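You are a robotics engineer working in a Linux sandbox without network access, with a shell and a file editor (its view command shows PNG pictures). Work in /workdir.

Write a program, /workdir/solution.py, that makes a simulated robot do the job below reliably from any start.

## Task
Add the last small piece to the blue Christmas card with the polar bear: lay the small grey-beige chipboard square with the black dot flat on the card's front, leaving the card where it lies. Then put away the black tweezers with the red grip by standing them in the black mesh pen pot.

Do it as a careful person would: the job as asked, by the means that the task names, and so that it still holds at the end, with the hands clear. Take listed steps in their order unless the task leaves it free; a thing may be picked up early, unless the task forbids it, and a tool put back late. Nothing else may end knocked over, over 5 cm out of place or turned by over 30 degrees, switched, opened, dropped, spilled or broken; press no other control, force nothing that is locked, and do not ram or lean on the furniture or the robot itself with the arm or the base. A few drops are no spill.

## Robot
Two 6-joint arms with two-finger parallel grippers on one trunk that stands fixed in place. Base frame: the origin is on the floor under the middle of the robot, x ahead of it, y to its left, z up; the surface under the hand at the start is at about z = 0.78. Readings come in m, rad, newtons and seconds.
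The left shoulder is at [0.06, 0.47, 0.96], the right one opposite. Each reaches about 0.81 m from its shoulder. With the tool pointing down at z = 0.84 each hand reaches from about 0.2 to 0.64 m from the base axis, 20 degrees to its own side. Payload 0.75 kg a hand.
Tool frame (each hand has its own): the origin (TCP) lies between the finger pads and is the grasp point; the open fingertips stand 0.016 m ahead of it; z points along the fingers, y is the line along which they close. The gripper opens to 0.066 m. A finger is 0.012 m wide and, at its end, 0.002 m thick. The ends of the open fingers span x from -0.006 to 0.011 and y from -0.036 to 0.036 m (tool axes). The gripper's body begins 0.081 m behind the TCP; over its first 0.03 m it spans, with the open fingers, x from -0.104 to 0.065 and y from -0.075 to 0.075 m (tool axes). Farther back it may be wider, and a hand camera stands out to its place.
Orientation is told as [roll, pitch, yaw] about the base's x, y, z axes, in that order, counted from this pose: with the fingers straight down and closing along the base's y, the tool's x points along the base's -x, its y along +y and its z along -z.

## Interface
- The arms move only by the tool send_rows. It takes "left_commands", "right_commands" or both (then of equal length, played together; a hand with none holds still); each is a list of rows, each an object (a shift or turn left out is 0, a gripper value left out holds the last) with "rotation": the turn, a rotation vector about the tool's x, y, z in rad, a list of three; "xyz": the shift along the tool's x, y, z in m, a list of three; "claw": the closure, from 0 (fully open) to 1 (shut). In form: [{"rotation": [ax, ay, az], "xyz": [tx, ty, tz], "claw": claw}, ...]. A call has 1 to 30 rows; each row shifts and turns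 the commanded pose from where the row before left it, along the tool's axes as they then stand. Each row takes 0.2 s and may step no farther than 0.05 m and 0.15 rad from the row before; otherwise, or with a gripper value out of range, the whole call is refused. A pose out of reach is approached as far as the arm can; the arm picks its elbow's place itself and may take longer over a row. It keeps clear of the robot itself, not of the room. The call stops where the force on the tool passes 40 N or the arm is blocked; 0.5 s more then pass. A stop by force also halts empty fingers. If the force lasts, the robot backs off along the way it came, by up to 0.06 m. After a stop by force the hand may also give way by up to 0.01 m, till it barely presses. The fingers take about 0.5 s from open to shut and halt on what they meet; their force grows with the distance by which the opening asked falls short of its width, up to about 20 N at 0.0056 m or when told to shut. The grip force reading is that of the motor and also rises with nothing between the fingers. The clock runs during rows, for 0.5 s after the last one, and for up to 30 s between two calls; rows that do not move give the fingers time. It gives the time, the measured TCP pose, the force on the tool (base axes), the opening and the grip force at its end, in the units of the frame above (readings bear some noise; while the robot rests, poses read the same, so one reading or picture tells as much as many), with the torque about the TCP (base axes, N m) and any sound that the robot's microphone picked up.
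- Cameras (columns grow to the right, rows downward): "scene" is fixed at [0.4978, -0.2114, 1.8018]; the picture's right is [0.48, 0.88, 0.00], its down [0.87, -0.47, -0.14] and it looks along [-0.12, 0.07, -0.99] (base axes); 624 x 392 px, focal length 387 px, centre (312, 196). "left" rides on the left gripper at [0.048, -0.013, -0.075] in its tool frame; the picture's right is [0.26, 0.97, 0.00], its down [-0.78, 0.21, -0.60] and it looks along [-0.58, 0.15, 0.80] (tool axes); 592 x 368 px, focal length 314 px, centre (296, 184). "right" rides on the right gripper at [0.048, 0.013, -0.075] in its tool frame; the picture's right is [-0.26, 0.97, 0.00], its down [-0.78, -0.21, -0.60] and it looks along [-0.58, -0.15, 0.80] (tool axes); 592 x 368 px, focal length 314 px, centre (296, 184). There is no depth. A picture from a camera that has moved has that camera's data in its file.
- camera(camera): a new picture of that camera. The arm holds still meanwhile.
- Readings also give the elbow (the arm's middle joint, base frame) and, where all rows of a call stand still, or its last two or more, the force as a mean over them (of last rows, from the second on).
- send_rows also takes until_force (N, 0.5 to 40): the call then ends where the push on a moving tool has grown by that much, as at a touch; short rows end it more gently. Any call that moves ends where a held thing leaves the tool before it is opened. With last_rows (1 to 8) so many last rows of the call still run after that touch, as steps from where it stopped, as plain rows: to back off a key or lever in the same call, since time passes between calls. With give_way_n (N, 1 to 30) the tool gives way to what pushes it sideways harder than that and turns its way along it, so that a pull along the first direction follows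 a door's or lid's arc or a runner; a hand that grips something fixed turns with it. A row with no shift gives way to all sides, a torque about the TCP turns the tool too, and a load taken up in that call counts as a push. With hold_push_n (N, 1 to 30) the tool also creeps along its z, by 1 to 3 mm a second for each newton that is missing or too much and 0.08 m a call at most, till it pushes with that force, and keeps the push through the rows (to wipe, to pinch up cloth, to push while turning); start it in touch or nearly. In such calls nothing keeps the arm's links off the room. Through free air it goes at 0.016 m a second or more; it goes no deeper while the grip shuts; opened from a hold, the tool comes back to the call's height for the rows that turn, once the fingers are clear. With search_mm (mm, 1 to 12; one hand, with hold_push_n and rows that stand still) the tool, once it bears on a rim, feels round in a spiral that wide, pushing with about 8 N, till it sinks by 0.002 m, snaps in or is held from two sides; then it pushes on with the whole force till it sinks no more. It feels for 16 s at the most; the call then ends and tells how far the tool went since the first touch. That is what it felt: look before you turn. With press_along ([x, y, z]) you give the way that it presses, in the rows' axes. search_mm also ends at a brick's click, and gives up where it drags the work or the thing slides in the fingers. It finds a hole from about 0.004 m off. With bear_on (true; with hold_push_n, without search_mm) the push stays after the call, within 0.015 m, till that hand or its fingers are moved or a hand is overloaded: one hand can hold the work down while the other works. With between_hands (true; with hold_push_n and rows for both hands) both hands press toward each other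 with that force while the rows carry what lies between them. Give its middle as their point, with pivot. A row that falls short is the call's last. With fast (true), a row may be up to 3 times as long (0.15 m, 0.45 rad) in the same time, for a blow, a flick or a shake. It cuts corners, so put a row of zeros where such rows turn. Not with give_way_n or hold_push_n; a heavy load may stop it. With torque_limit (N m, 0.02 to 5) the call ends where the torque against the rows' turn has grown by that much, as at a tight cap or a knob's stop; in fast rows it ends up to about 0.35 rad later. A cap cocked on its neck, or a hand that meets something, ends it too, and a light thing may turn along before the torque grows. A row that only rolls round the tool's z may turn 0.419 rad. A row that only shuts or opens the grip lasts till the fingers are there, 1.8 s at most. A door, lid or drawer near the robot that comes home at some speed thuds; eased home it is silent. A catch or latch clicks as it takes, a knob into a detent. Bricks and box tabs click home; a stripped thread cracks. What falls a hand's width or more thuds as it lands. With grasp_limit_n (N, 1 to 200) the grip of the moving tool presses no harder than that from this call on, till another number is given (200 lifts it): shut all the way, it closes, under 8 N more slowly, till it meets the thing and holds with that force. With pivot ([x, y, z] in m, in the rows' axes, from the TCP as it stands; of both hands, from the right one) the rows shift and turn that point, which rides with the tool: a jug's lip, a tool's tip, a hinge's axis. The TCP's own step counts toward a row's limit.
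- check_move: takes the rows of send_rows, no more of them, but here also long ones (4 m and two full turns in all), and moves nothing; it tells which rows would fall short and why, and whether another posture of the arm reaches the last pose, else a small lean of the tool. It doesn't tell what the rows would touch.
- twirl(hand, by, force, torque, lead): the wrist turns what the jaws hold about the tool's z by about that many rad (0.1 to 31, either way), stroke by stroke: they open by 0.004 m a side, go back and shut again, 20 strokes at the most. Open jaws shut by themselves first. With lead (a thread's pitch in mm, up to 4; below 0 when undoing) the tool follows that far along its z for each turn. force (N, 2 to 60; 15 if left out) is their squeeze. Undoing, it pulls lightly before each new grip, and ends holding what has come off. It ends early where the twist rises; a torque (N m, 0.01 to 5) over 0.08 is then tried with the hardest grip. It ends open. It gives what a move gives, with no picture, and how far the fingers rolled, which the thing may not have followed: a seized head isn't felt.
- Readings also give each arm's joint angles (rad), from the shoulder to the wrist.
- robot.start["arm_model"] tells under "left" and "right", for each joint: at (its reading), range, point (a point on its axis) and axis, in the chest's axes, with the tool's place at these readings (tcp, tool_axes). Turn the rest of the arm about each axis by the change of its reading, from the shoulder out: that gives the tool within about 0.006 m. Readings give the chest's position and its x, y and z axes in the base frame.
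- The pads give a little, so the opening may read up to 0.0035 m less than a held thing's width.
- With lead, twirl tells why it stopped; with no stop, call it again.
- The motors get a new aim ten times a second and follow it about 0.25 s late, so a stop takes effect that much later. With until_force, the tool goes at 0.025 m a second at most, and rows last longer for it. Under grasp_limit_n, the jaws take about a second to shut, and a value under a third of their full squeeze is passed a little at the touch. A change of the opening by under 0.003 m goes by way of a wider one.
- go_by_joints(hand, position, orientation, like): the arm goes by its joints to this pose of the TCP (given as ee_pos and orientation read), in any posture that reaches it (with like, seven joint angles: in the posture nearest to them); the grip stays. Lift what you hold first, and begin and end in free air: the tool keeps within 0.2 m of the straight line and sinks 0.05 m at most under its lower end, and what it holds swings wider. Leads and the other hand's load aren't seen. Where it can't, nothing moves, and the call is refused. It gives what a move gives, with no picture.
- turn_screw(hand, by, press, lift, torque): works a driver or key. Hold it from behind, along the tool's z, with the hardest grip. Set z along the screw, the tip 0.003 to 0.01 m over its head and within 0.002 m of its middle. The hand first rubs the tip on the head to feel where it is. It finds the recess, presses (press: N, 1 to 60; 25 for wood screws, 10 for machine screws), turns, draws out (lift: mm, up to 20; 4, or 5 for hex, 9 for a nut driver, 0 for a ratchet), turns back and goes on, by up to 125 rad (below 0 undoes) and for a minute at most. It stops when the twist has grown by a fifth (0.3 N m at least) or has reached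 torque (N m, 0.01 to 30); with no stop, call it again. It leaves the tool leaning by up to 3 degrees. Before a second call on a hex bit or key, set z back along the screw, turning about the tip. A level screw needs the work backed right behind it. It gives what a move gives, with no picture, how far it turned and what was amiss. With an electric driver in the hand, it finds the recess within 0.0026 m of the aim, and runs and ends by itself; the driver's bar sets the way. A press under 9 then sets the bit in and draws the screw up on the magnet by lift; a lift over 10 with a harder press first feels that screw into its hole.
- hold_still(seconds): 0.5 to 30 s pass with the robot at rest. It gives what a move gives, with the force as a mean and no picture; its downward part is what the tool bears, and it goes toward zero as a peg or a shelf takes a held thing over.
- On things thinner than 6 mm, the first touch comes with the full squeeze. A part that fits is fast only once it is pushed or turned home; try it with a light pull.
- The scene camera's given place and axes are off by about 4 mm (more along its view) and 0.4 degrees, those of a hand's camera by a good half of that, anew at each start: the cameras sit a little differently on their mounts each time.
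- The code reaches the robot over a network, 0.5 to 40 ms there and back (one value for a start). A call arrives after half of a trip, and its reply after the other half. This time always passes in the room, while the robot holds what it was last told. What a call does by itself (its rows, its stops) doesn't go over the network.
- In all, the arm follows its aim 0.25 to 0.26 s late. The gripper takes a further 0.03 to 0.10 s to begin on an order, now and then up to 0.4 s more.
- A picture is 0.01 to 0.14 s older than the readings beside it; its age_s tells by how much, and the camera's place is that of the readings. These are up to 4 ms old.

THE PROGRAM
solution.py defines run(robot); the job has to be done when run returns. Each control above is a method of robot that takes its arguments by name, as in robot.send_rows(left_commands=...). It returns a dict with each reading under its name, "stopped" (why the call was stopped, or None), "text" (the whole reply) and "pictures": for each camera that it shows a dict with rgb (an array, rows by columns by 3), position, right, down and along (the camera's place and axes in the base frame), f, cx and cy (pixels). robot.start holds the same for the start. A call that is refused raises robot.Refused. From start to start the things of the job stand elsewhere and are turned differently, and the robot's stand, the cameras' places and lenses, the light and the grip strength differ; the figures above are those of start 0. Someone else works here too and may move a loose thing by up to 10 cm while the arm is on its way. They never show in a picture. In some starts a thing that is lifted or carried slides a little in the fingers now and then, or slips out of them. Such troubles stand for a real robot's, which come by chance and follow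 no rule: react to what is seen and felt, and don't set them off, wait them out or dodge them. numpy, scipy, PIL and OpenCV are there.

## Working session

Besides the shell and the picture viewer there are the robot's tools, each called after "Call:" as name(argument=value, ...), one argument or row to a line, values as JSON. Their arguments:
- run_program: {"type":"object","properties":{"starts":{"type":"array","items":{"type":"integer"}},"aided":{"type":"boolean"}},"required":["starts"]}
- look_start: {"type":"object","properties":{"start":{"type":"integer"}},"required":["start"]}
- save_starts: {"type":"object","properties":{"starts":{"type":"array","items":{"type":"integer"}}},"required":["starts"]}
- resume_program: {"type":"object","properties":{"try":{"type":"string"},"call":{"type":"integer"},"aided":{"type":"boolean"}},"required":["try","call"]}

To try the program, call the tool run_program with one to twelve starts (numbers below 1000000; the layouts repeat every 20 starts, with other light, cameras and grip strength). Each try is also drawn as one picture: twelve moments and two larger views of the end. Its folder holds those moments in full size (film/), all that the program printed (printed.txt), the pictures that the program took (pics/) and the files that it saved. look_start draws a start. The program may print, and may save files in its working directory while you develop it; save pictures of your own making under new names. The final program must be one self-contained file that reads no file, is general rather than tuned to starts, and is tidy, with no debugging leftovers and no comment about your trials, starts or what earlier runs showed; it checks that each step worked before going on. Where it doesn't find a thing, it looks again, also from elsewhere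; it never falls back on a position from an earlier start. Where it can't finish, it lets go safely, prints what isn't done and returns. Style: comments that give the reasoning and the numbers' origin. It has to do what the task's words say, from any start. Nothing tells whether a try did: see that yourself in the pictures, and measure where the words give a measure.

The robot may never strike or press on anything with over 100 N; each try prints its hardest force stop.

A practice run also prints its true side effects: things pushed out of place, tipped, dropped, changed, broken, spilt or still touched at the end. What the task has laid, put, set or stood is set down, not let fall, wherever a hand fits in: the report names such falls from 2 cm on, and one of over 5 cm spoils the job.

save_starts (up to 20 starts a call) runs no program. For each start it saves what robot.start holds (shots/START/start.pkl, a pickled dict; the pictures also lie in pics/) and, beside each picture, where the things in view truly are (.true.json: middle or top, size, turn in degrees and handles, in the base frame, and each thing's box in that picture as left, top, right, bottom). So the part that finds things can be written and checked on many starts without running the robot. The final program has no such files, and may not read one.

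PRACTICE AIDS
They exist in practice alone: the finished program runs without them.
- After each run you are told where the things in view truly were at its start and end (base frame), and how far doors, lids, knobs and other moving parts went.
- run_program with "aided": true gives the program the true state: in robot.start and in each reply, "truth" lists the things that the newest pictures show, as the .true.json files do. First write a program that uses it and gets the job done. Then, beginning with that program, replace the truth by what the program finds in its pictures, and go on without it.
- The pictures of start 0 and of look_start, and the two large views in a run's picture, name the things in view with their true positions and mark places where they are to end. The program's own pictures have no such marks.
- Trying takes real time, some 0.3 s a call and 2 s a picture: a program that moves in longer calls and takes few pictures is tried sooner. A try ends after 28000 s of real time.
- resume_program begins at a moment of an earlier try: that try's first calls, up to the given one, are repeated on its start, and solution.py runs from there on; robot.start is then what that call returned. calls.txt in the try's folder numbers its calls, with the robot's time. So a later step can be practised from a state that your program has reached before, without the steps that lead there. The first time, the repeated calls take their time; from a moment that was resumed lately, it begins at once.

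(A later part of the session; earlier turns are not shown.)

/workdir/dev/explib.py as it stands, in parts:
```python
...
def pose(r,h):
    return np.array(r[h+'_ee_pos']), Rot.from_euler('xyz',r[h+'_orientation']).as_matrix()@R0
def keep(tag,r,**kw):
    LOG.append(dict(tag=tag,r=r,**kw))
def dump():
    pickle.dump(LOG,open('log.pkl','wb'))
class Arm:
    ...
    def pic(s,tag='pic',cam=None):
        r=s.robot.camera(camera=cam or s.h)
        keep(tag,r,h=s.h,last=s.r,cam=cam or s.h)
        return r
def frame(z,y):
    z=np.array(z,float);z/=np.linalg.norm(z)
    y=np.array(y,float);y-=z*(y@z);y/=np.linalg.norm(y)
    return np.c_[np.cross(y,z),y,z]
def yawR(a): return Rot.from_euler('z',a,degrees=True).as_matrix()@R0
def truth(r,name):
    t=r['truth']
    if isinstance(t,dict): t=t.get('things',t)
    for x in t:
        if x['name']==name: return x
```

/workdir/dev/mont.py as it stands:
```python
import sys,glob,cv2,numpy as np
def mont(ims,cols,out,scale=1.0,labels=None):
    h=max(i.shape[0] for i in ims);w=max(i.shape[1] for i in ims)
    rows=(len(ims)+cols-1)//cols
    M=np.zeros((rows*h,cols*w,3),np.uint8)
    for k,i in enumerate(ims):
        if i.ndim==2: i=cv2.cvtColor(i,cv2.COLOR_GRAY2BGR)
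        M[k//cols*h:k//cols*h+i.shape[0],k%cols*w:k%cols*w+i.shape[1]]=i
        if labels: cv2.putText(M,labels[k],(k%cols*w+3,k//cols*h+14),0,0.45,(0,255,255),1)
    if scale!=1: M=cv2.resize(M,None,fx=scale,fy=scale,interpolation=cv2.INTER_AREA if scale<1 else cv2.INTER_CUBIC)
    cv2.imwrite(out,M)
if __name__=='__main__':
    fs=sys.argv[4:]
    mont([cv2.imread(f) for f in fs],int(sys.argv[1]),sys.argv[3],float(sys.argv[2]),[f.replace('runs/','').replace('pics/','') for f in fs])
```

View /tmp/a.png

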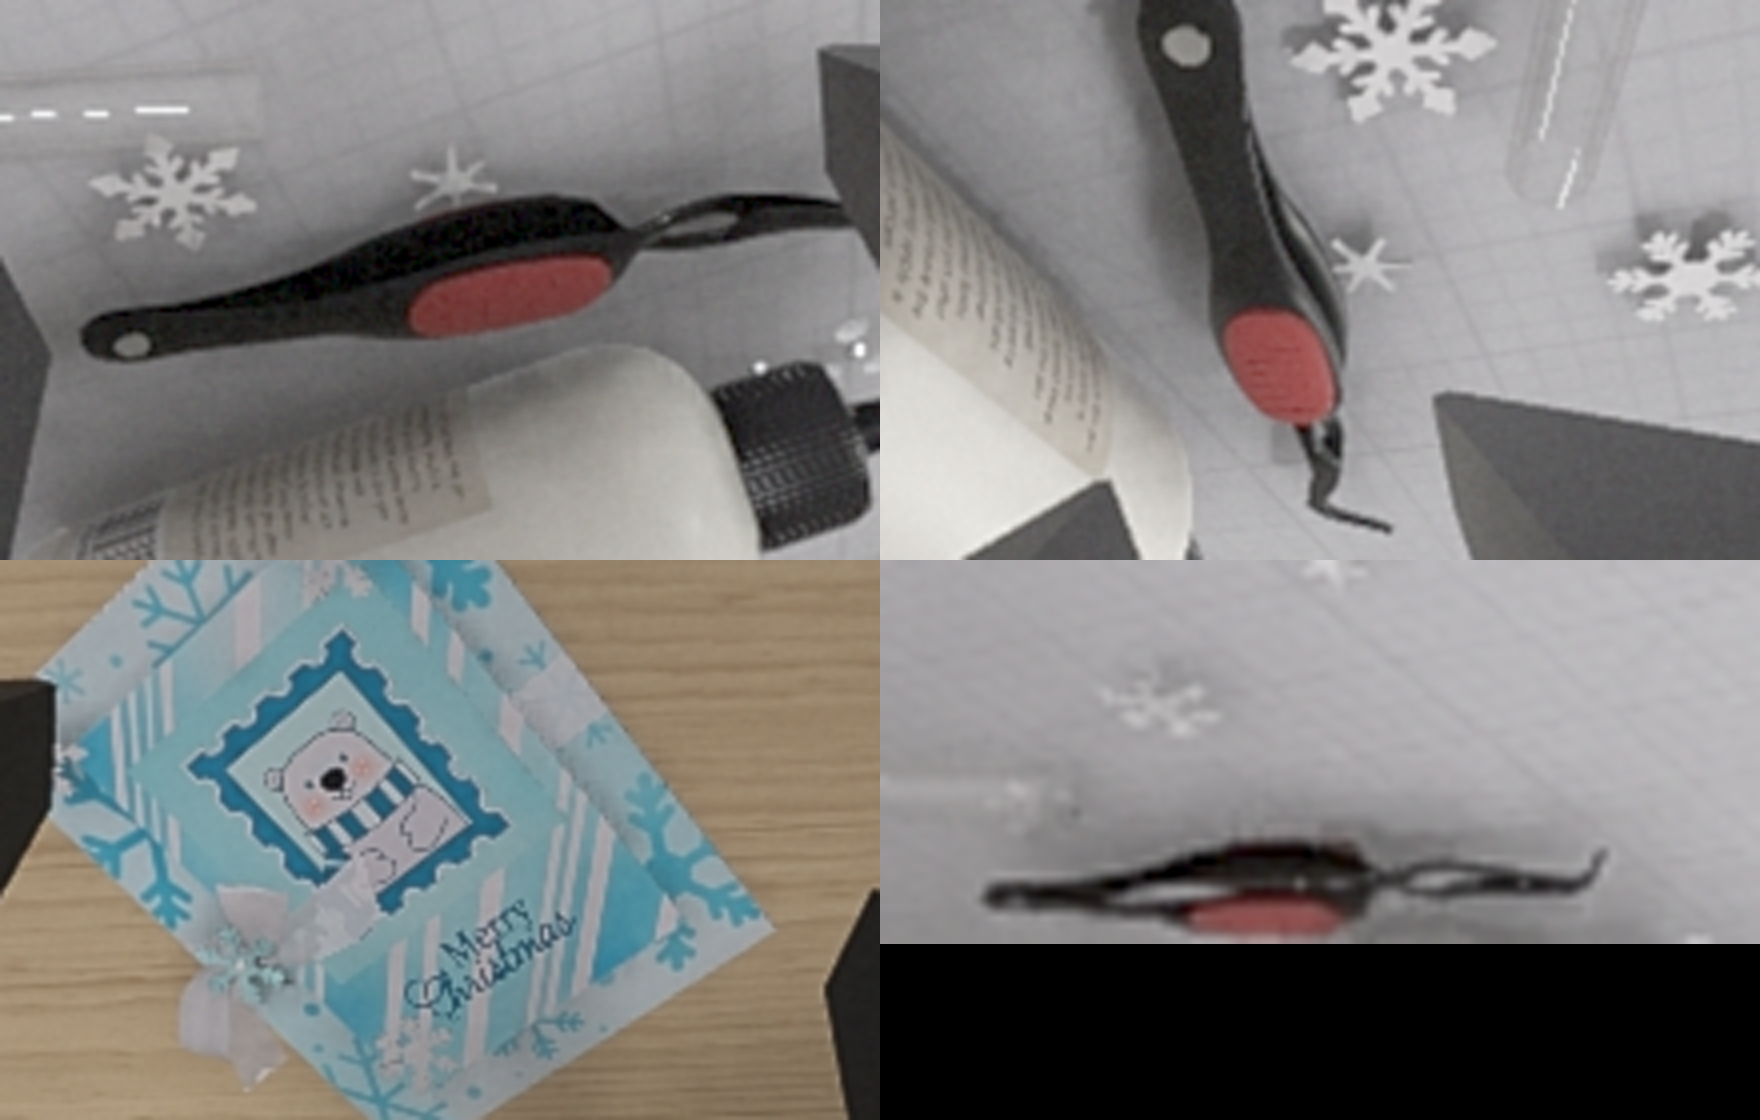

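View /workdir/runs/002_start1/film.png

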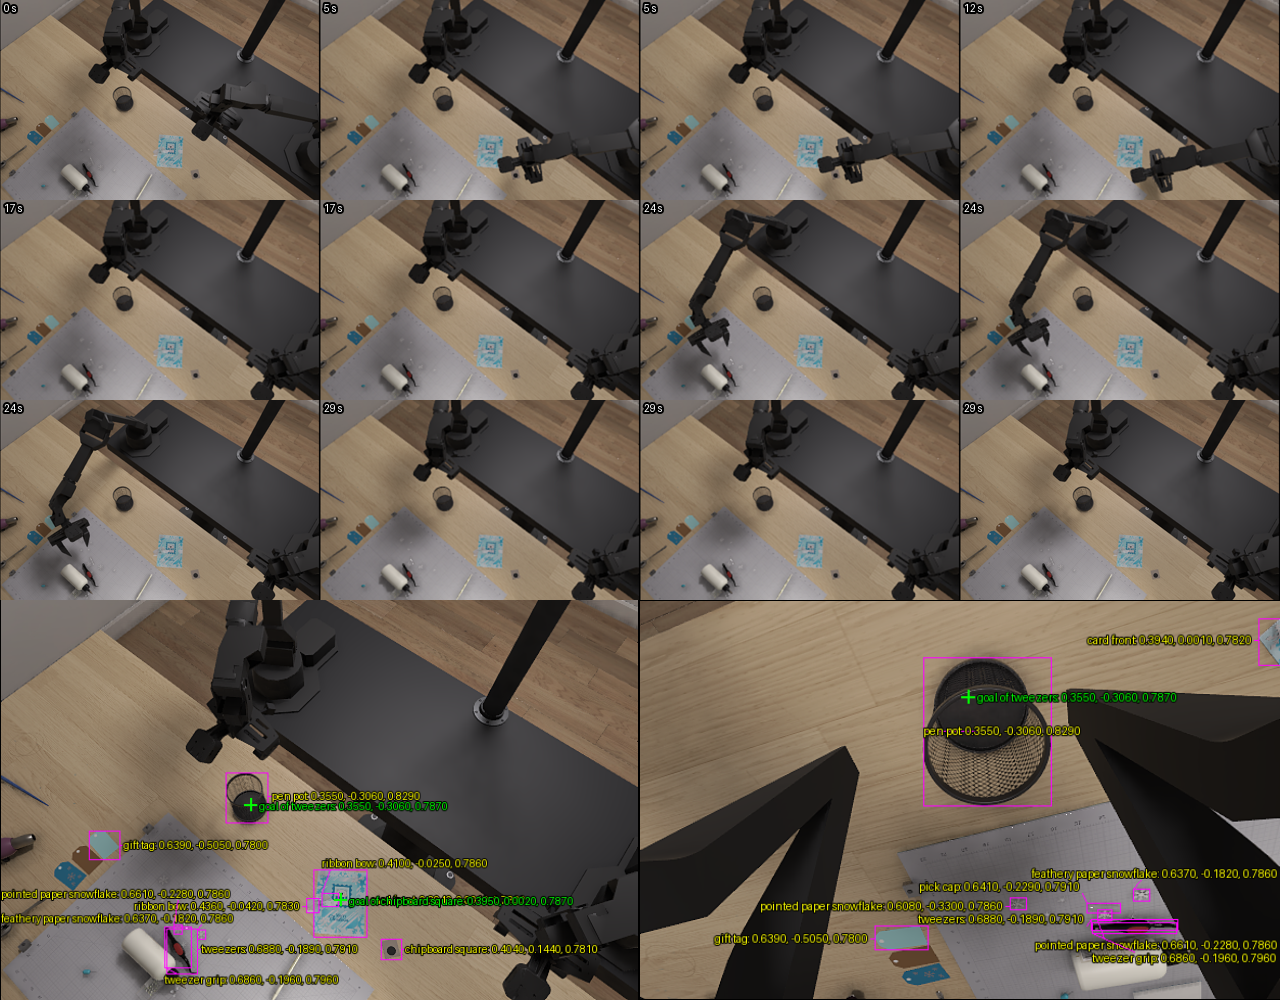

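```bash
cd /workdir; cat > dev/geo.py <<'EOF'
import numpy as np,cv2,pickle
from scipy.spatial.transform import Rotation as Rot
from mont import mont
class Cam:
    def __init__(s,p):
        s.rgb=p['rgb'];s.p=np.array(p['position'],float)
        s.R=Rot.from_matrix(np.c_[p['right'],p['down'],p['along']]).as_matrix()
        s.K=np.array([[p['f'],0,p['cx']-.5],[0,p['f'],p['cy']-.5],[0,0,1]])
    def proj(s,X):
        c=(np.asarray(X,float)-s.p)@s.R@s.K.T
        return c[...,:2]/c[...,2:]
    def ray(s,uv):
        uv=np.asarray(uv,float)
        return np.concatenate([uv,np.ones(uv.shape[:-1]+(1,))],-1)@np.linalg.inv(s.K).T@s.R.T
    def hit(s,uv,z):
        d=s.ray(uv);return s.p+d*((z-s.p[2])/d[...,2:])
    def ortho(s,x0,x1,y0,y1,res,z,img=None):
        X,Y=np.meshgrid(np.arange(x0,x1,res),np.arange(y0,y1,res),indexing='ij')
        P=np.stack([X,Y,np.full_like(X,z)],-1)
        uv=s.proj(P).astype('float32'); uv[((P-s.p)@s.R[:,2])<0]=-10
        return cv2.remap(s.rgb if img is None else img,uv[...,0],uv[...,1],cv2.INTER_CUBIC)
def load(run):
    import glob
    return pickle.load(open(glob.glob(f'/workdir/runs/{run:03d}_*/log.pkl')[0],'rb'))
EOF
cd dev; python3 -c "
from geo import *
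L=load(2)
S=Cam(L[0]['r']['pictures']['scene'])
b=(0.28,0.85,-0.45,0.25,0.0015,0.786)
so=S.ortho(*b)
ims=[]
for e in L:
    if e['tag']=='pic' and e['cam']!='scene':
        c=Cam(e['r']['pictures'][e['cam']])
        ims.append((0.5*c.ortho(*b)+0.5*so).astype('uint8')[...,::-1])
mont([ims[i] for i in (0,3,8,9,10,11,13,15)],4,'/tmp/a.png')
print(L[-1]['r']['truth'])
"
```

```text
[{'name': 'chipboard square', 'centre': [0.404, 0.144, 0.781], 'size': [0.033, 0.036, 0.002], 'yaw': -39.0, 'tilt': 0, 'foot_top_z': [0.78, 0.782]}, {'name': 'tweezers', 'centre': [0.688, -0.189, 0.791], 'size': [0.12, 0.017, 0.009], 'yaw': -99.0, 'tilt': 2, 'foot_top_z': [0.786, 0.796]}, {'name': 'pen pot', 'centre': [0.355, -0.306, 0.829], 'size': [0.08, 0.08, 0.098], 'yaw': 70.0, 'tilt': 0, 'foot_top_z': [0.78, 0.878]}, {'name': 'ribbon bow', 'centre': [0.436, -0.042, 0.783], 'moves': 'turns', 'axis': [-0.82, -0.57, 0.0], 'pivot': [0.422, -0.037, 0.785], 'now': -4.5, 'shut_open': [-9.0, 60.0]}, {'name': 'ribbon bow', 'centre': [0.41, -0.025, 0.786], 'moves': 'turns', 'axis': [0.82, 0.57, 0.0], 'pivot': [0.418, -0.032, 0.785], 'now': -0.0, 'shut_open': [-4.0, 60.0]}, {'name': 'pointed paper snowflake', 'centre': [0.608, -0.33, 0.786], 'size': [0.021, 0.018, 0.0], 'yaw': -82.0, 'tilt': 0, 'foot_top_z': [0.786, 0.786]}, {'name': 'card front', 'centre': [0.394, 0.001, 0.782], 'handles': [[0.452, 0.041, 0.781]], 'moves': 'turns', 'axis': [0.57, -0.82, 0.0], 'pivot': [0.338, -0.038, 0.78], 'now': -0.0, 'shut_open': [0.0, 172.0]}, {'name': 'pick cap', 'centre': [0.641, -0.229, 0.791], 'size': [0.01, 0.01, 0.038], 'yaw': 69.0, 'tilt': 90, 'foot_top_z': [0.786, 0.796]}, {'name': 'feathery paper snowflake', 'centre': [0.637, -0.182, 0.786], 'size': [0.02, 0.018, 0.0], 'yaw': -72.0, 'tilt': 0, 'foot_top_z':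 [0.786, 0.786]}, {'name': 'pointed paper snowflake', 'centre': [0.661, -0.228, 0.786], 'size': [0.021, 0.018, 0.0], 'yaw': -70.0, 'tilt': 0, 'foot_top_z': [0.786, 0.786]}, {'name': 'card offcut', 'centre': [0.525, 0.618, 0.784], 'size': [0.016, 0.045, 0.0], 'yaw': -91.0, 'tilt': 0, 'foot_top_z': [0.784, 0.784]}, {'name': 'gift tag', 'centre': [0.639, -0.505, 0.78], 'size': [0.07, 0.042, 0.0], 'yaw': -94.0, 'tilt': 0, 'foot_top_z': [0.78, 0.78]}, {'name': 'tweezer grip', 'centre': [0.686, -0.196, 0.796], 'moves': 'turns', 'axis': [-0.99, 0.16, 0.03], 'pivot': [0.676, -0.236, 0.793], 'now': -0.0, 'shut_open': [0.0, 4.0]}]
```

View /tmp/a.png

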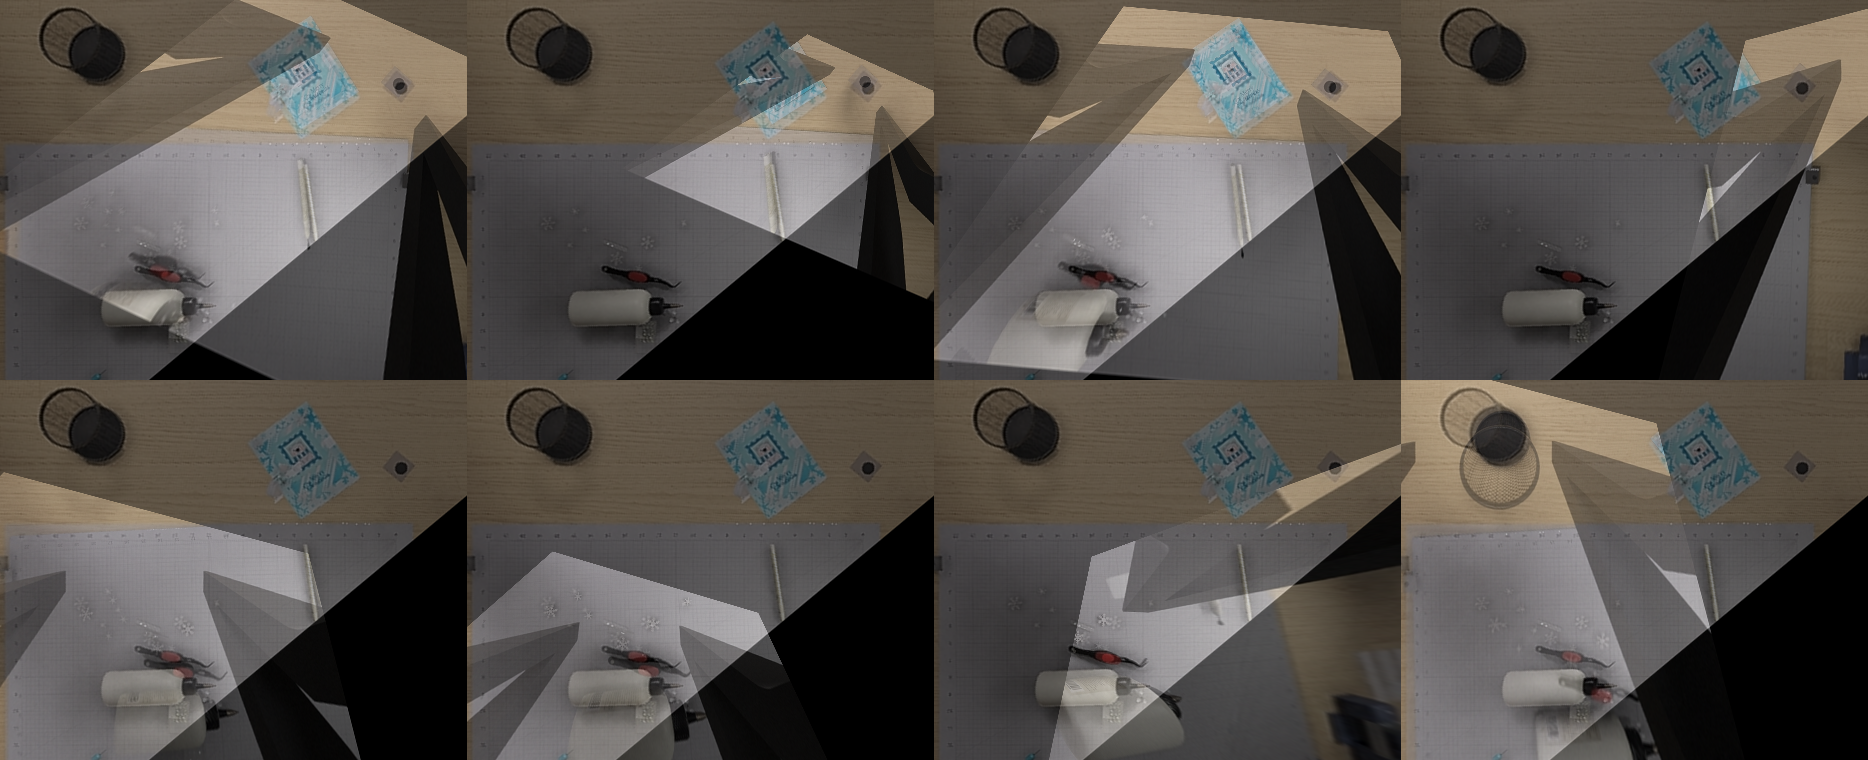

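```bash
cd /workdir/dev; cat > kin.py <<'EOF'
import numpy as np
from scipy.spatial.transform import Rotation as Rot
def rotm(v): return Rot.from_rotvec(v).as_matrix()
def rotv(R): return Rot.from_matrix(R).as_rotvec()
J6=[0,1,3,4,5,6]
class Kin:
    def __init__(s,start,h):
        m=start['arm_model'][h]; C=np.array(start['chest axes']).T; c=np.array(start['chest position'])
        s.at=np.array(m['at'])[J6]; s.range=np.array(m['range'])[J6]
        s.pt=np.array(m['point'])[J6]@C.T+c; s.ax=np.array(m['axis'])[J6]@C.T
        s.ax/=np.linalg.norm(s.ax,axis=1)[:,None]
        s.tcp=C@m['tcp']+c; s.axes=Rot.from_matrix(C@np.array(m['tool_axes']).T).as_matrix()
    def fk(s,q,full=False):
        R=np.eye(3);t=np.zeros(3);P=[];A=[]
        for a,p,d in zip(s.ax,s.pt,q-s.at):
            P.append(R@p+t);A.append(R@a)
            Rj=rotm(a*d); t=t+R@(p-Rj@p); R=R@Rj
        p=R@s.tcp+t
        if full:
            P=np.array(P);A=np.array(A)
            return p,R@s.axes,np.r_[np.cross(A,p-P).T,A.T],P
        return p,R@s.axes
    def ik(s,p,R,q):
        q=np.array(q,float)
        for i in range(60):
            pp,RR,J,_=s.fk(q,True)
            e=np.r_[p-pp,rotv(R@RR.T)]
            if np.abs(e).max()<1e-6: return q
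            d=np.linalg.solve(J.T@J+1e-5*np.eye(6),J.T@e)
            q+=d*min(1,0.3/np.abs(d).max())
        return None
EOF
python3 -c "
from geo import *
from kin import *
from explib import pose
np.set_printoptions(suppress=True,linewidth=200)
L=load(2);st=L[0]['r']
K={h:Kin(st,h) for h in ('left','right')}
last={h:np.array(st[h+'_joint angles'])[J6] for h in K}
for e in L:
    if e['tag']=='go':
        h=e['h'];q=np.array(e['r'][h+'_joint angles'])[J6]
        p,R=K[h].fk(q);mp,mR=pose(e['r'],h)
        qm=K[h].ik(mp,mR,q);qc=K[h].ik(e['cp'],e['cR'],q)
        print(h[0],((p-mp)*1e3).round(1),((qm-q)*1e3).round(1),'lag',((qc-qm)*1e3).round(1),'moved',((q-last[h])*1e3).round(0),e['r']['chest position']);last[h]=q
"
```

```text
l [ 0.3  0.5 -0. ] [ 0.8  0.6 -0.9  0.9  0.4 -0.8] lag [ -1.3 -21.6   3.6  -3.8  -2.6  -2.3] moved [-210.  -67.  411.    3. -333. -887.] [-0.0001, 0.0002, 0.9599]
l [ 0.2  0.1 -0.5] [ 0.3 -0.3 -1.2  0.5  1.6 -0.2] lag [ -0.8 -19.7   0.8  -3.3   0.2   0.1] moved [ 0. -1.  3.  0. -4. -3.] [-0.0001, 0.0002, 0.9599]
l [-0.  -0.1 -0.6] [-0.3 -0.4 -1.3  0.5  1.9  1.2] lag [ -0.2 -19.6   1.   -3.4  -0.1  -1.2] moved [0. 0. 0. 0. 0. 0.] [-0.0001, 0.0002, 0.9599]
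l [ 0.7  0.5 -0.7] [ 1.8 -1.8  0.4  0.2 -0.4  1.4] lag [ -0.3 -18.2  -0.7  -3.    2.2  -1.5] moved [-2.  0.  0.  0.  0.  0.] [-0.0001, 0.0002, 0.9599]
l [ 0.3 -0.1  0.6] [0.3 1.  0.5 0.3 0.4 1.2] lag [-1.8 15.6  6.2 -3.2 -5.3 -2.3] moved [ -47.  104.   54.    0. -195.  -49.] [-0.0001, 0.0002, 0.9599]
l [ 0.3  0.6 -0.7] [ 0.9 -0.8 -1.   1.3  1.  -0.7] lag [-1.  11.5 -2.4 -4.2 -6.8  1.1] moved [-47. 126. -47.   0. -62. -47.] [-0.0001, 0.0002, 0.9599]
l [-0.   0.6 -0.3] [ 0.2  0.3 -1.5  1.5  0.3 -1.8] lag [-0.3 12.5  7.8 -4.5 -6.   2.2] moved [  0.  45.  19.   0. -76.   0.] [-0.0001, 0.0002, 0.9599]
l [-0.   0.3  0.1] [ 0.   1.  -1.4  1.4  0.5 -2. ] lag [-0.1 11.8  3.7 -4.3  0.8  2.4] moved [ 0.  0.  4.  0. -7.  0.] [-0.0001, 0.0002, 0.9599]
l [0.1 0.5 0.1] [ 0.4  1.1 -1.5  1.6  0.4 -1.7] lag [-0.5  9.6  3.9 -4.5  0.9  2.1] moved [0. 2. 0. 0. 0. 0.] [-0.0001, 0.0002, 0.9599]
l [ 0.   0.6 -0.5] [-0.1  0.3 -2.5  2.9  2.2 -2.9] lag [ 0.   8.4  4.9 -5.8 -0.9  3.2] moved [0. 2. 0. 0. 0. 0.] [-0.0001, 0.0002, 0.9599]
l [-0.1  0.1 -0. ] [ 0.1  0.6 -1.1 -0.3  0.6 -0. ] lag [-0.2  8.2  3.4 -4.6  0.7  0.4] moved [0. 0. 0. 2. 0. 0.] [-0.0001, 0.0002, 0.9599]
l [ 0.   0.4 -0.6] [ 0.2  1.1 -3.7  0.6  2.5 -0.8] lag [ 2.3 11.4 -7.3 -2.1  1.3  8.4] moved [ 259.   14. -440.   -3.  433.  586.] [-0.0001, 0.0002, 0.9599]
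l [-0.4 -0.1  0.4] [-0.9  2.7 -1.4 -0.3  0.8 -0.7] lag [ -2.3 -20.1   7.3  -8.2   4.9   3.6] moved [-398. -756.  907.    7. -140.  -50.] [-0.0001, 0.0002, 0.9599]
r [-0.2  0.2  0.1] [-0.8  0.2  0.1  0.7 -0.4 -1.6] lag [ -3.1   9.1 -15.   -0.3   1.4  -5.1] moved [-157.  536. -475.    0.  -68. -152.] [-0.0001, 0.0002, 0.9599]
r [ 0.   0.3 -0. ] [-0.8 -0.1 -0.1  1.5  0.9 -1.9] lag [  2.2   2.1  18.6 -12.5 -20.6   5. ] moved [   0.  120.  136. -105. -536.   31.] [-0.0001, 0.0002, 0.9599]
r [-0.3  0.  -0.3] [-0.7  0.6 -2.5  2.2  1.8 -1. ] lag [ -4.2   5.7  -2.2 -13.3 -21.2   5.6] moved [ -10.  150.  -31. -111. -300.   51.] [-0.0001, 0.0002, 0.9599]
r [-0.1  0.8 -0.5] [-1.1 -1.3  0.5 -1.1  0.3  0.7] lag [-2.3 -7.4 -6.6  1.3 -3.6 -8.3] moved [ -320.  -115.   162.   876.    12. -2309.] [-0.0001, 0.0002, 0.9599]
r [-0.4  0.1 -0.4] [-0.1 -0.4 -0.3 -0.3 -1.5  1.3] lag [  2.1   5.3 -13.8 -16.2  -6.5  11. ] moved [  35.  126. -117.   10.  -30.   10.] [-0.0001, 0.0002, 0.9599]
r [ 0.4 -0.4 -0.1] [ 0.7 -0.5  0.1 -0.5  1.7  1.6] lag [ -2.1 -40.3   9.7 -11.3  -0.    4.8] moved [-37. -94. 101.   2.  25. -24.] [-0.0001, 0.0002, 0.9599]
r [ 0.1 -0.1 -0.2] [-0.5 -0.4 -0.1  1.5  0.1 -0.3] lag [  8.7 -12.6   4.9  -4.    5.5  14.6] moved [ 419. -901.  735. -669.  555. 2319.] [-0.0001, 0.0002, 0.9599]
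```

```bash
cd /workdir; cat dev/explib.py dev/kin.py > solution.py; cat >> solution.py <<'EOF'
def run(robot):
    try: go(robot)
    finally: dump()
def jsteps(A,K,tag):
    q0=K.ik(A.cp,A.cR,np.array(A.r[A.h+'_joint angles'])[J6])
    seq=list(range(1,9))+list(range(7,-9,-1))+list(range(-7,1))
    amp=np.array([2,5,4,4,4,4])*1e-3
    for k in seq:
        p,R=K.fk(q0+amp*k*np.array([1,1,-1,1,1,1]))
        A.go(p,R,tag=tag)
def go(robot):
    keep('start',robot.start)
    Arm.show=lambda s,tag: keep(tag,s.r,h=s.h,cp=s.cp,cR=s.cR)
    L=Arm(robot,'left');R=Arm(robot,'right')
    KL=Kin(robot.start,'left');KR=Kin(robot.start,'right')
    rng=np.random.default_rng(0)
    R.go([0.25,-0.55,1.1],yawR(0))
    L.go([0.25,0.5,1.1],yawR(0));L.pic(cam='scene')
    sq=np.array(truth(robot.start,'chipboard square')['centre']);cd=np.array(truth(robot.start,'card front')['centre'])
    for yaw in (0,-45,-90):
        for d in ([0.07,0,-0.18],[0.03,0,-0.10],[0,0,-0.06],[0.02,0.02,-0.09]):
            L.go(sq+yawR(yaw)@d,yawR(yaw),still=1);L.pic()
    jsteps(L,KL,'stepL')
    for yaw in (-90,-45,0):
        for d in ([0.07,0,-0.18],[0.03,0,-0.10]):
            L.go(cd+yawR(yaw)@d,yawR(yaw),still=1);L.pic()
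    L.go([0.25,0.5,1.1],yawR(0))
    R.go([0.28,-0.3,1.05],yawR(0),still=1);R.pic()
    R.go([0.35,-0.1,1.0],yawR(20),still=1);R.pic()
    R.go([0.48,-0.22,1.0],yawR(0),still=1);R.pic()
    R.go([0.55,-0.2,0.92],frame([0.3,0.05,-1],[0,1,0]),still=1);R.pic()
    R.go([0.60,-0.19,0.87],frame([0.4,0.1,-1],[0,1,0]),still=1);R.pic()
    t=np.array([0.156,0.988,0]);n=np.array([0.988,-0.156,0])
    g=np.array(truth(robot.start,'tweezers')['centre'])-0.028*t
    for th,ro,ds in ((0.1,0.35,[[0.05,0,-0.16],[0.03,0,-0.1],[0.0,0,-0.1]]),(0.45,0.32,[[0,0,-0.12],[0.02,0,-0.16],[0.02,0.02,-0.12]])):
        z=np.sin(th)*t+np.cos(th)*(np.sin(ro)*n+np.cos(ro)*np.array([0,0,-1]))
        Rg=frame(z,np.cross(t,z))
        for d in ds:
            R.go(g+Rg@d,Rg,still=1);R.pic()
    jsteps(R,KR,'stepR')
    R.go([0.3,-0.3,1.05],yawR(0),claw=0);R.pic()
EOF
```

```text
(no output)
```

Call:
run_program(
  starts=[1,7,2,23],
  aided=true,
)

```text
start 1: the program ran to its end; ended at 106 s after 128 calls; force stops 0; side effects: none; picture: runs/003_start1/film.png
truly, at the start (base frame, m): chipboard square middle [0.404, 0.144, 0.781], turned -39.0 degrees; tweezers middle [0.688, -0.189, 0.791], turned -99.0 degrees; pen pot middle [0.355, -0.306, 0.829], turned 70.0 degrees; card front middle [0.394, 0.001, 0.782], turned to -0.0 degrees (shut 0.0, open 172.0); ribbon bow middle [0.41, -0.025, 0.786], turned to -0.0 degrees (shut -4.0, open 60.0); ribbon bow middle [0.436, -0.042, 0.783], turned to -4.5 degrees (shut -9.0, open 60.0); wax pick middle [0.587, 0.013, 0.79], turned 99.0 degrees; pointed paper snowflake middle [0.608, -0.33, 0.786], turned -82.0 degrees; pick cap middle [0.641, -0.229, 0.791], turned 69.0 degrees; feathery paper snowflake middle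 [0.637, -0.182, 0.786], turned -72.0 degrees; pointed paper snowflake middle [0.661, -0.228, 0.786], turned -70.0 degrees
truly, at the end (base frame, m): chipboard square middle [0.404, 0.144, 0.781], turned -39.0 degrees; tweezers middle [0.688, -0.189, 0.791], turned -99.0 degrees; pen pot middle [0.355, -0.306, 0.829], turned 70.0 degrees; ribbon bow middle [0.436, -0.042, 0.783], turned to -4.5 degrees (shut -9.0, open 60.0); ribbon bow middle [0.41, -0.025, 0.786], turned to -0.0 degrees (shut -4.0, open 60.0); pointed paper snowflake middle [0.608, -0.33, 0.786], turned -82.0 degrees; card front middle [0.394, 0.001, 0.782], turned to -0.0 degrees (shut 0.0, open 172.0); pick cap middle [0.641, -0.229, 0.791], turned 69.0 degrees; feathery paper snowflake middle [0.637, -0.182, 0.786], turned -72.0 degrees
truly, parts that move: card front turns from 0 (shut) to 172 (open) degrees: -0 at the start, -0 to -0 on the way, -0 at the end; ribbon bow turns from -4 (shut) to 60 (open) degrees: -0 at the start, -0 to -0 on the way, -0 at the end; ribbon bow turns from -9 (shut) to 60 (open) degrees: -4.5 at the start, -4.5 to -4.5 on the way, -4.5 at the end; tweezer grip turns from 0 (shut) to 4 (open) degrees: -0 at the start, -0 to -0 on the way, -0 at the end; sequin box lid turns from 0 (shut) to 150 (open) degrees: -0 at the start, -0 to -0 on the way, -0 at the end; ribbon bow turns from -9 (shut) to 60 (open) degrees: -4.5 at the start, -4.5 to -4.5 on the way, -4.5 at the end

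start 7: the program ran to its end; ended at 105 s after 128 calls; force stops 1, the hardest at 40 N; side effects: none; picture: runs/003_start7/film.png
truly, at the start (base frame, m): chipboard square middle [0.41, 0.149, 0.781], turned -99.0 degrees; tweezers middle [0.688, -0.139, 0.791], turned -99.0 degrees; pen pot middle [0.324, -0.271, 0.829], turned -122.0 degrees; ribbon bow middle [0.355, -0.04, 0.783], turned to -4.5 degrees (shut -9.0, open 60.0); ribbon bow middle [0.385, -0.04, 0.786], turned to -0.0 degrees (shut -4.0, open 60.0); card front middle [0.413, -0.053, 0.782], turned to -0.0 degrees (shut 0.0, open 172.0); wax pick middle [0.587, 0.063, 0.79], turned 99.0 degrees; pointed paper snowflake middle [0.608, -0.28, 0.786], turned -82.0 degrees
truly, at the end (base frame, m): chipboard square middle [0.41, 0.149, 0.781], turned -99.0 degrees; tweezers middle [0.688, -0.139, 0.791], turned -99.0 degrees; pen pot middle [0.324, -0.271, 0.829], turned -122.0 degrees; ribbon bow middle [0.355, -0.04, 0.783], turned to -4.5 degrees (shut -9.0, open 60.0); ribbon bow middle [0.385, -0.04, 0.786], turned to -0.0 degrees (shut -4.0, open 60.0); card front middle [0.413, -0.053, 0.782], turned to -0.0 degrees (shut 0.0, open 172.0); card offcut middle [0.525, 0.644, 0.784], turned -95.0 degrees; card offcut middle [0.525, 0.668, 0.784], turned -91.0 degrees; scrap tray middle [0.525, 0.68, 0.792], turned -90.0 degrees; card offcut middle [0.525, 0.692, 0.784], turned -87.0 degrees; pointed paper snowflake middle [0.608, -0.28, 0.786], turned -82.0 degrees; card offcut middle [0.525, 0.716, 0.784], turned -83.0 degrees; pick cap middle [0.641, -0.18, 0.791], turned 69.0 degrees
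truly, parts that move: ribbon bow turns from -9 (shut) to 60 (open) degrees: -4.5 at the start, -4.5 to -4.5 on the way, -4.5 at the end; ribbon bow turns from -4 (shut) to 60 (open) degrees: -0 at the start, -0 to -0 on the way, -0 at the end; card front turns from 0 (shut) to 172 (open) degrees: -0 at the start, -0 to -0 on the way, -0 at the end; tweezer grip turns from 0 (shut) to 4 (open) degrees: -0 at the start, -0 to -0 on the way, -0 at the end; sequin box lid turns from 0 (shut) to 150 (open) degrees: -0 at the start, -0 to -0 on the way, -0 at the end

start 2: the program ran to its end; ended at 106 s after 128 calls; force stops 0; side effects: none; picture: runs/003_start2/film.png
truly, at the start (base frame, m): chipboard square middle [0.391, 0.155, 0.781], turned 160.0 degrees; tweezers middle [0.688, -0.189, 0.791], turned -99.0 degrees; pen pot middle [0.365, -0.376, 0.829], turned -160.0 degrees; ribbon bow middle [0.366, -0.008, 0.786], turned to -0.0 degrees (shut -4.0, open 60.0); ribbon bow middle [0.341, -0.025, 0.783], turned to -4.5 degrees (shut -9.0, open 60.0); card front middle [0.396, -0.002, 0.782], turned to -0.0 degrees (shut 0.0, open 172.0); wax pick middle [0.587, 0.013, 0.79], turned 99.0 degrees
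truly, at the end (base frame, m): chipboard square middle [0.391, 0.155, 0.781], turned 160.0 degrees; christmas card middle [0.397, -0.004, 0.78], turned 13.0 degrees; tweezers middle [0.688, -0.189, 0.791], turned -99.0 degrees; pen pot middle [0.365, -0.376, 0.829], turned -160.0 degrees; ribbon bow middle [0.341, -0.025, 0.783], turned to -4.5 degrees (shut -9.0, open 60.0); ribbon bow middle [0.366, -0.008, 0.786], turned to -0.0 degrees (shut -4.0, open 60.0); pointed paper snowflake middle [0.608, -0.33, 0.786], turned -82.0 degrees; card front middle [0.396, -0.002, 0.782], turned to -0.0 degrees (shut 0.0, open 172.0); pick cap middle [0.641, -0.23, 0.791], turned 69.0 degrees; scrap tray middle [0.525, 0.63, 0.792], turned -90.0 degrees; paper star middle [0.608, -0.128, 0.786], turned -75.0 degrees; feathery paper snowflake middle [0.637, -0.182, 0.786], turned -72.0 degrees; pointed paper snowflake middle [0.661, -0.228, 0.786], turned -70.0 degrees
truly, parts that move: ribbon bow turns from -4 (shut) to 60 (open) degrees: -0 at the start, -0 to -0 on the way, -0 at the end; ribbon bow turns from -9 (shut) to 60 (open) degrees: -4.5 at the start, -4.5 to -4.5 on the way, -4.5 at the end; card front turns from 0 (shut) to 172 (open) degrees: -0 at the start, -0 to -0 on the way, -0 at the end; tweezer grip turns from 0 (shut) to 4 (open) degrees: -0 at the start, -0 to -0 on the way, -0 at the end; sequin box lid turns from 0 (shut) to 150 (open) degrees: -0 at the start, -0 to -0 on the way, -0 at the end

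start 23: the program ran to its end; ended at 103 s after 128 calls; force stops 0; side effects: none; picture: runs/003_start23/film.png
truly, at the start (base frame, m): chipboard square middle [0.383, 0.049, 0.781], turned -1.0 degrees; tweezers middle [0.688, -0.189, 0.791], turned -99.0 degrees; pen pot middle [0.321, -0.287, 0.829], turned -111.0 degrees; card front middle [0.388, -0.069, 0.782], turned to -0.0 degrees (shut 0.0, open 172.0); ribbon bow middle [0.419, -0.066, 0.786], turned to -0.0 degrees (shut -4.0, open 60.0); ribbon bow middle [0.446, -0.051, 0.783], turned to -4.5 degrees (shut -9.0, open 60.0); pointed paper snowflake middle [0.608, -0.33, 0.786], turned -82.0 degrees; wax pick middle [0.587, 0.013, 0.79], turned 99.0 degrees; pick cap middle [0.641, -0.229, 0.791], turned 69.0 degrees; feathery paper snowflake middle [0.637, -0.182, 0.786], turned -72.0 degrees; pointed paper snowflake middle [0.661, -0.228, 0.786], turned -70.0 degrees; tweezer grip middle [0.686, -0.196, 0.796], turned to -0.0 degrees (shut 0.0, open 4.0)
truly, at the end (base frame, m): chipboard square middle [0.383, 0.049, 0.781], turned -1.0 degrees; tweezers middle [0.688, -0.189, 0.791], turned -99.0 degrees; pen pot middle [0.321, -0.287, 0.829], turned -111.0 degrees; card front middle [0.388, -0.069, 0.782], turned to -0.0 degrees (shut 0.0, open 172.0); ribbon bow middle [0.419, -0.066, 0.786], turned to -0.0 degrees (shut -4.0, open 60.0); card offcut middle [0.525, 0.594, 0.784], turned -95.0 degrees; card offcut middle [0.525, 0.618, 0.784], turned -91.0 degrees; ribbon bow middle [0.446, -0.051, 0.783], turned to -4.5 degrees (shut -9.0, open 60.0); scrap tray middle [0.525, 0.63, 0.792], turned -90.0 degrees; card offcut middle [0.525, 0.642, 0.784],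 turned -87.0 degrees; pointed paper snowflake middle [0.608, -0.33, 0.786], turned -82.0 degrees; card offcut middle [0.525, 0.666, 0.784], turned -83.0 degrees; card strip middle [0.765, 0.45, 0.78], turned -94.0 degrees; card strip middle [0.765, 0.405, 0.78], turned -89.0 degrees; card strip middle [0.765, 0.36, 0.78], turned -84.0 degrees; pick cap middle [0.641, -0.229, 0.791], turned 69.0 degrees
truly, parts that move: card front turns from 0 (shut) to 172 (open) degrees: -0 at the start, -0 to -0 on the way, -0 at the end; ribbon bow turns from -4 (shut) to 60 (open) degrees: -0 at the start, -0 to -0 on the way, -0 at the end; ribbon bow turns from -9 (shut) to 60 (open) degrees: -4.5 at the start, -4.5 to -4.5 on the way, -4.5 at the end; tweezer grip turns from 0 (shut) to 4 (open) degrees: -0 at the start, -0 to -0 on the way, -0 at the end; sequin box lid turns from 0 (shut) to 150 (open) degrees: -0 at the start, -0 to -0 on the way, -0 at the end; ribbon bow turns from -9 (shut) to 60 (open) degrees: -4.5 at the start, -4.5 to -4.5 on the way, -4.5 at the end
```

```bash
cd /workdir/dev; cat >> geo.py <<'EOF'
def load(run,start=None):
    import glob
    return pickle.load(open(glob.glob(f'/workdir/runs/{run:03d}_start{"*" if start is None else start}/log.pkl')[0],'rb'))
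EOF
python3 -c "
from geo import *
from kin import *
from explib import pose
np.set_printoptions(suppress=True,linewidth=200)
for s in (1,7):
  L=load(3,s);st=L[0]['r']
  K={h:Kin(st,h) for h in ('left','right')}
  q0=None;n=0
  for e in L:
    if e['r']['stopped']: print(e['tag'],e['cp'],e['r']['text'][:300],e['r']['right_ee_pos'],e['r']['right_ft_force'],e['r']['right_joint angles'])
    if e['tag']=='go': q0=None
    if e['tag'].startswith('step') and s==1:
        h=e['h'];q=np.array(e['r'][h+'_joint angles'])[J6]
        mp,mR=pose(e['r'],h)
        qm=K[h].ik(mp,mR,q);qc=K[h].ik(e['cp'],e['cR'],q)
        if q0 is None:q0=qm;p0=mp
        J=K[h].fk(q,True)[2];tau=J.T@np.r_[e['r'][h+'_ft_force'],e['r'][h+'_torque']]
        n+=1
        if n%2==0: print(h[0],'cmd',((qc-q0)*1e3).round(0),'q',((qm-q0)*1e3).round(0),'lag',((qc-qm)*1e3).round(0),'tau',tau.round(2),((mp-p0)*1e3).round(1))
"
```

```text
l cmd [  3. -18. -12.  -2.  11.  11.] q [ 0. -1. -5.  4.  5.  4.] lag [  3. -18.  -8.  -6.   7.   7.] tau [-0.23  3.08  2.57 -0.28  0.33 -0.08] [-0.1 -1.1  1.5]
l cmd [  7.  -8. -20.   6.  19.  19.] q [  4.  -1. -12.  13.  13.  12.] lag [ 3. -7. -8. -7.  6.  7.] tau [-0.27  2.55  3.65 -0.3   1.34 -0.09] [-1.4 -4.1  4.1]
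l cmd [ 11.   2. -28.  14.  27.  27.] q [  9.   0. -20.  17.  19.  21.] lag [ 2.  2. -8. -3.  8.  6.] tau [ 0.37  1.58  3.93 -0.05  2.07 -0.06] [-2.6 -7.5  5.5]
l cmd [ 15.  12. -36.  22.  35.  35.] q [ 15.  -0. -30.  26.  33.  33.] lag [ 0. 12. -6. -3.  3.  2.] tau [ 0.5   1.43  5.28  0.02  3.11 -0.06] [ -5.1 -11.    8.5]
l cmd [ 11.   2. -28.  14.  27.  27.] q [ 14.   0. -31.  24.  30.  23.] lag [ -3.   2.   2. -10.  -3.   4.] tau [-0.13 -0.66 -0.1   0.05  0.45  0.03] [ -4.1 -10.8   8.4]
l cmd [  7.  -8. -20.   6.  19.  19.] q [  9.   2. -33.  19.  28.  15.] lag [ -2. -10.  13. -13.  -9.   4.] tau [-0.2  -0.97 -2.49  0.06 -1.17  0.05] [-1.3 -9.2  8.3]
l cmd [  3. -18. -12.  -2.  11.  11.] q [  5.  -0. -19.   7.  12.   9.] lag [ -2. -18.   7.  -9.  -0.   2.] tau [-0.32 -0.74 -4.42  0.05 -2.71  0.06] [ 0.6 -5.5  5.4]
l cmd [ -1. -28.  -4. -10.   3.   3.] q [ -2.  -1. -15.   8.   8.  -3.] lag [  1. -27.  10. -17.  -5.   7.] tau [ 0.49  0.24 -3.83  0.31 -2.85  0.09] [ 2.3 -2.3  4.4]
l cmd [ -5. -38.   4. -18.  -5.  -5.] q [-4. -6. -6. -7.  2. -9.] lag [ -1. -32.  10. -11.  -6.   4.] tau [ 0.2   0.2  -4.98  0.24 -3.5   0.06] [3.8 1.  4.5]
l cmd [ -9. -48.  12. -26. -13. -13.] q [ -7. -15.  -1. -15.  -3. -17.] lag [ -2. -33.  13. -11. -10.   4.] tau [ 0.4   0.2  -4.99  0.18 -3.51  0.04] [5.6 2.9 7.4]
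l cmd [-13. -58.  20. -34. -21. -21.] q [-13. -26.   8. -19. -13. -30.] lag [  0. -32.  12. -15.  -8.   9.] tau [ 0.22  0.83 -4.15  0.01 -3.23  0.02] [ 8.3  5.8 10.3]
l cmd [-17. -68.  28. -42. -29. -29.] q [-16. -33.  18. -25. -23. -30.] lag [ -1. -35.  10. -17.  -5.   1.] tau [ 0.14  1.71 -1.95  0.2  -2.26  0.07] [ 9.4  8.1 10.9]
l cmd [-13. -58.  20. -34. -21. -21.] q [-16. -34.  18. -25. -23. -30.] lag [  3. -24.   2.  -9.   2.   9.] tau [-0.23  0.36 -3.26 -0.07 -2.61  0.  ] [ 9.4  8.2 11.2]
l cmd [ -9. -48.  12. -26. -13. -13.] q [-11. -33.  12. -21. -13. -20.] lag [  2. -15.  -0.  -5.  -0.   7.] tau [-0.16  3.28  3.46 -0.17  1.01 -0.06] [ 7.3  5.8 12.4]
l cmd [ -5. -38.   4. -18.  -5.  -5.] q [ -8. -35.   8. -11.  -7. -14.] lag [ 3. -3. -4. -6.  3.  9.] tau [-0.46  2.25  3.97 -0.32  1.67 -0.08] [ 5.6  3.1 14.3]
l cmd [ -1. -28.  -4. -10.   3.   3.] q [ -4. -34.  -2.  -1.   2.  -5.] lag [ 3.  6. -3. -9.  1.  8.] tau [-0.09  1.45  4.8  -0.16  2.67 -0.03] [ 3.9 -0.6 16.5]
r cmd [ 2. 11.  2.  6. -0.  5.] q [ 1.  7.  1.  8.  0. -1.] lag [ 1.  4.  1. -2. -1.  6.] tau [ 0.07 -1.38  0.84 -0.28  0.93 -0.16] [-1.1  1.3 -3.9]
r cmd [ 6. 21. -6. 14.  8. 13.] q [ 3. 17. -2. 20. 12.  8.] lag [ 3.  4. -5. -6. -4.  5.] tau [ 1.38  1.37  5.45 -0.56  3.29 -0.09] [-3.9  4.5 -9.3]
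r cmd [ 10.  31. -14.  22.  16.  21.] q [ 8. 22. -3. 26. 11. 15.] lag [  2.   8. -11.  -5.   5.   6.] tau [ 0.89  0.4   3.67 -0.46  2.49 -0.13] [ -4.8   8.1 -11.3]
r cmd [ 14.  41. -22.  30.  24.  29.] q [ 12.  36. -13.  35.  21.  21.] lag [  2.   5. -10.  -6.   3.   8.] tau [ 1.7   1.25  5.47 -0.49  3.4  -0.06] [ -6.   11.9 -15.7]
r cmd [ 10.  31. -14.  22.  16.  21.] q [ 12.  36. -14.  33.  20.  15.] lag [ -2.  -5.  -0. -12.  -4.   6.] tau [ 0.13 -0.96  0.36  0.18  0.82  0.09] [ -5.4  11.5 -15.5]
r cmd [ 6. 21. -6. 14.  8. 13.] q [  7.  36. -13.  22.  14.  12.] lag [ -1. -15.   6.  -9.  -6.   1.] tau [-1.41 -2.3  -4.76  0.48 -2.55  0.08] [ -3.7   7.4 -16.6]
r cmd [ 2. 11.  2.  6. -0.  5.] q [ 4. 37. -7. 10. 10.  7.] lag [ -2. -26.   9.  -5. -10.  -3.] tau [-0.95 -0.21 -4.43  0.5  -2.93  0.1 ] [ -3.8   3.6 -19.1]
r cmd [-2.  1. 10. -2. -8. -3.] q [-1. 37. -1. 12.  2. -6.] lag [ -1. -36.  11. -14. -10.   2.] tau [-1.46  0.43 -4.6   0.28 -3.28  0.03] [ -2.9   0.1 -20.8]
r cmd [ -6.  -9.  18. -10. -16. -11.] q [-4. 31.  9.  1. -8. -7.] lag [ -2. -40.   9. -12.  -8.  -4.] tau [-0.41  2.55 -1.38  0.12 -1.91  0.09] [ -2.7  -3.6 -20.7]
r cmd [-10. -19.  26. -18. -24. -19.] q [ -9.  20.  17. -10. -13. -18.] lag [ -1. -39.   9.  -8. -12.  -1.] tau [-1.09  1.96 -2.59  0.05 -2.43  0.04] [ -2.4  -7.8 -17.7]
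r cmd [-14. -29.  34. -26. -32. -27.] q [-12.  10.  22. -18. -19. -30.] lag [ -2. -39.  12.  -8. -13.   3.] tau [-1.04  0.43 -4.79  0.23 -3.34 -0.06] [ -0.9 -11.2 -13.5]
r cmd [-18. -39.  42. -34. -40. -35.] q [-17.   2.  29. -22. -31. -37.] lag [ -1. -41.  13. -13.  -9.   2.] tau [-1.04  1.47 -3.09  0.2  -2.71  0.09] [  0.9 -14.9 -10.6]
r cmd [-14. -29.  34. -26. -32. -27.] q [-17.   1.  31. -15. -27. -38.] lag [  3. -30.   3. -11.  -5.  11.] tau [ 0.21  3.14  1.9  -0.39  0.16 -0.11] [ -0.4 -14.  -10.9]
r cmd [-10. -19.  26. -18. -24. -19.] q [-11.   0.  31. -16. -23. -22.] lag [  1. -19.  -5.  -2.  -1.   3.] tau [-0.63  1.94  1.72 -0.31  0.7   0.01] [ -2.3 -10.6 -10.8]
r cmd [ -6.  -9.  18. -10. -16. -11.] q [ -9.   1.  12. -10.  -2. -16.] lag [  3. -10.   5.  -1. -14.   4.] tau [ 0.53  2.46  5.4  -0.71  2.83 -0.09] [-1.3 -7.1 -5.3]
r cmd [-2.  1. 10. -2. -8. -3.] q [-4.  1. 12.  1. -4. -7.] lag [ 2.  0. -2. -4. -4.  3.] tau [ 0.42  0.69  3.09 -0.45  2.06 -0.1 ] [-1.9 -2.9 -4.4]
go [0.25 0.5  1.1 ] time_s: 60.1
left_ee_pos: [0.4975, 0.5099, 1.1409]
left_orientation: [-0.059, -0.002, -0.499]
left_ft_force: [-3.0, -1.3, -3.4]
left_torque: [0.12, -0.2, 0.11]
left_width: 0.0659
left_grasp_force: 0.0
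left_joint angles: [-0.113, 0.415, 0.0, 0.709, 0.056, 2.051, -0.588]
left_elbow: [0.2341, 0.4899, 1 [0.2477, -0.5508, 1.0983] [-1.0, 0.7, -0.1] [-0.426, -0.497, 0.0, 1.915, 0.019, 1.731, -0.422]
```

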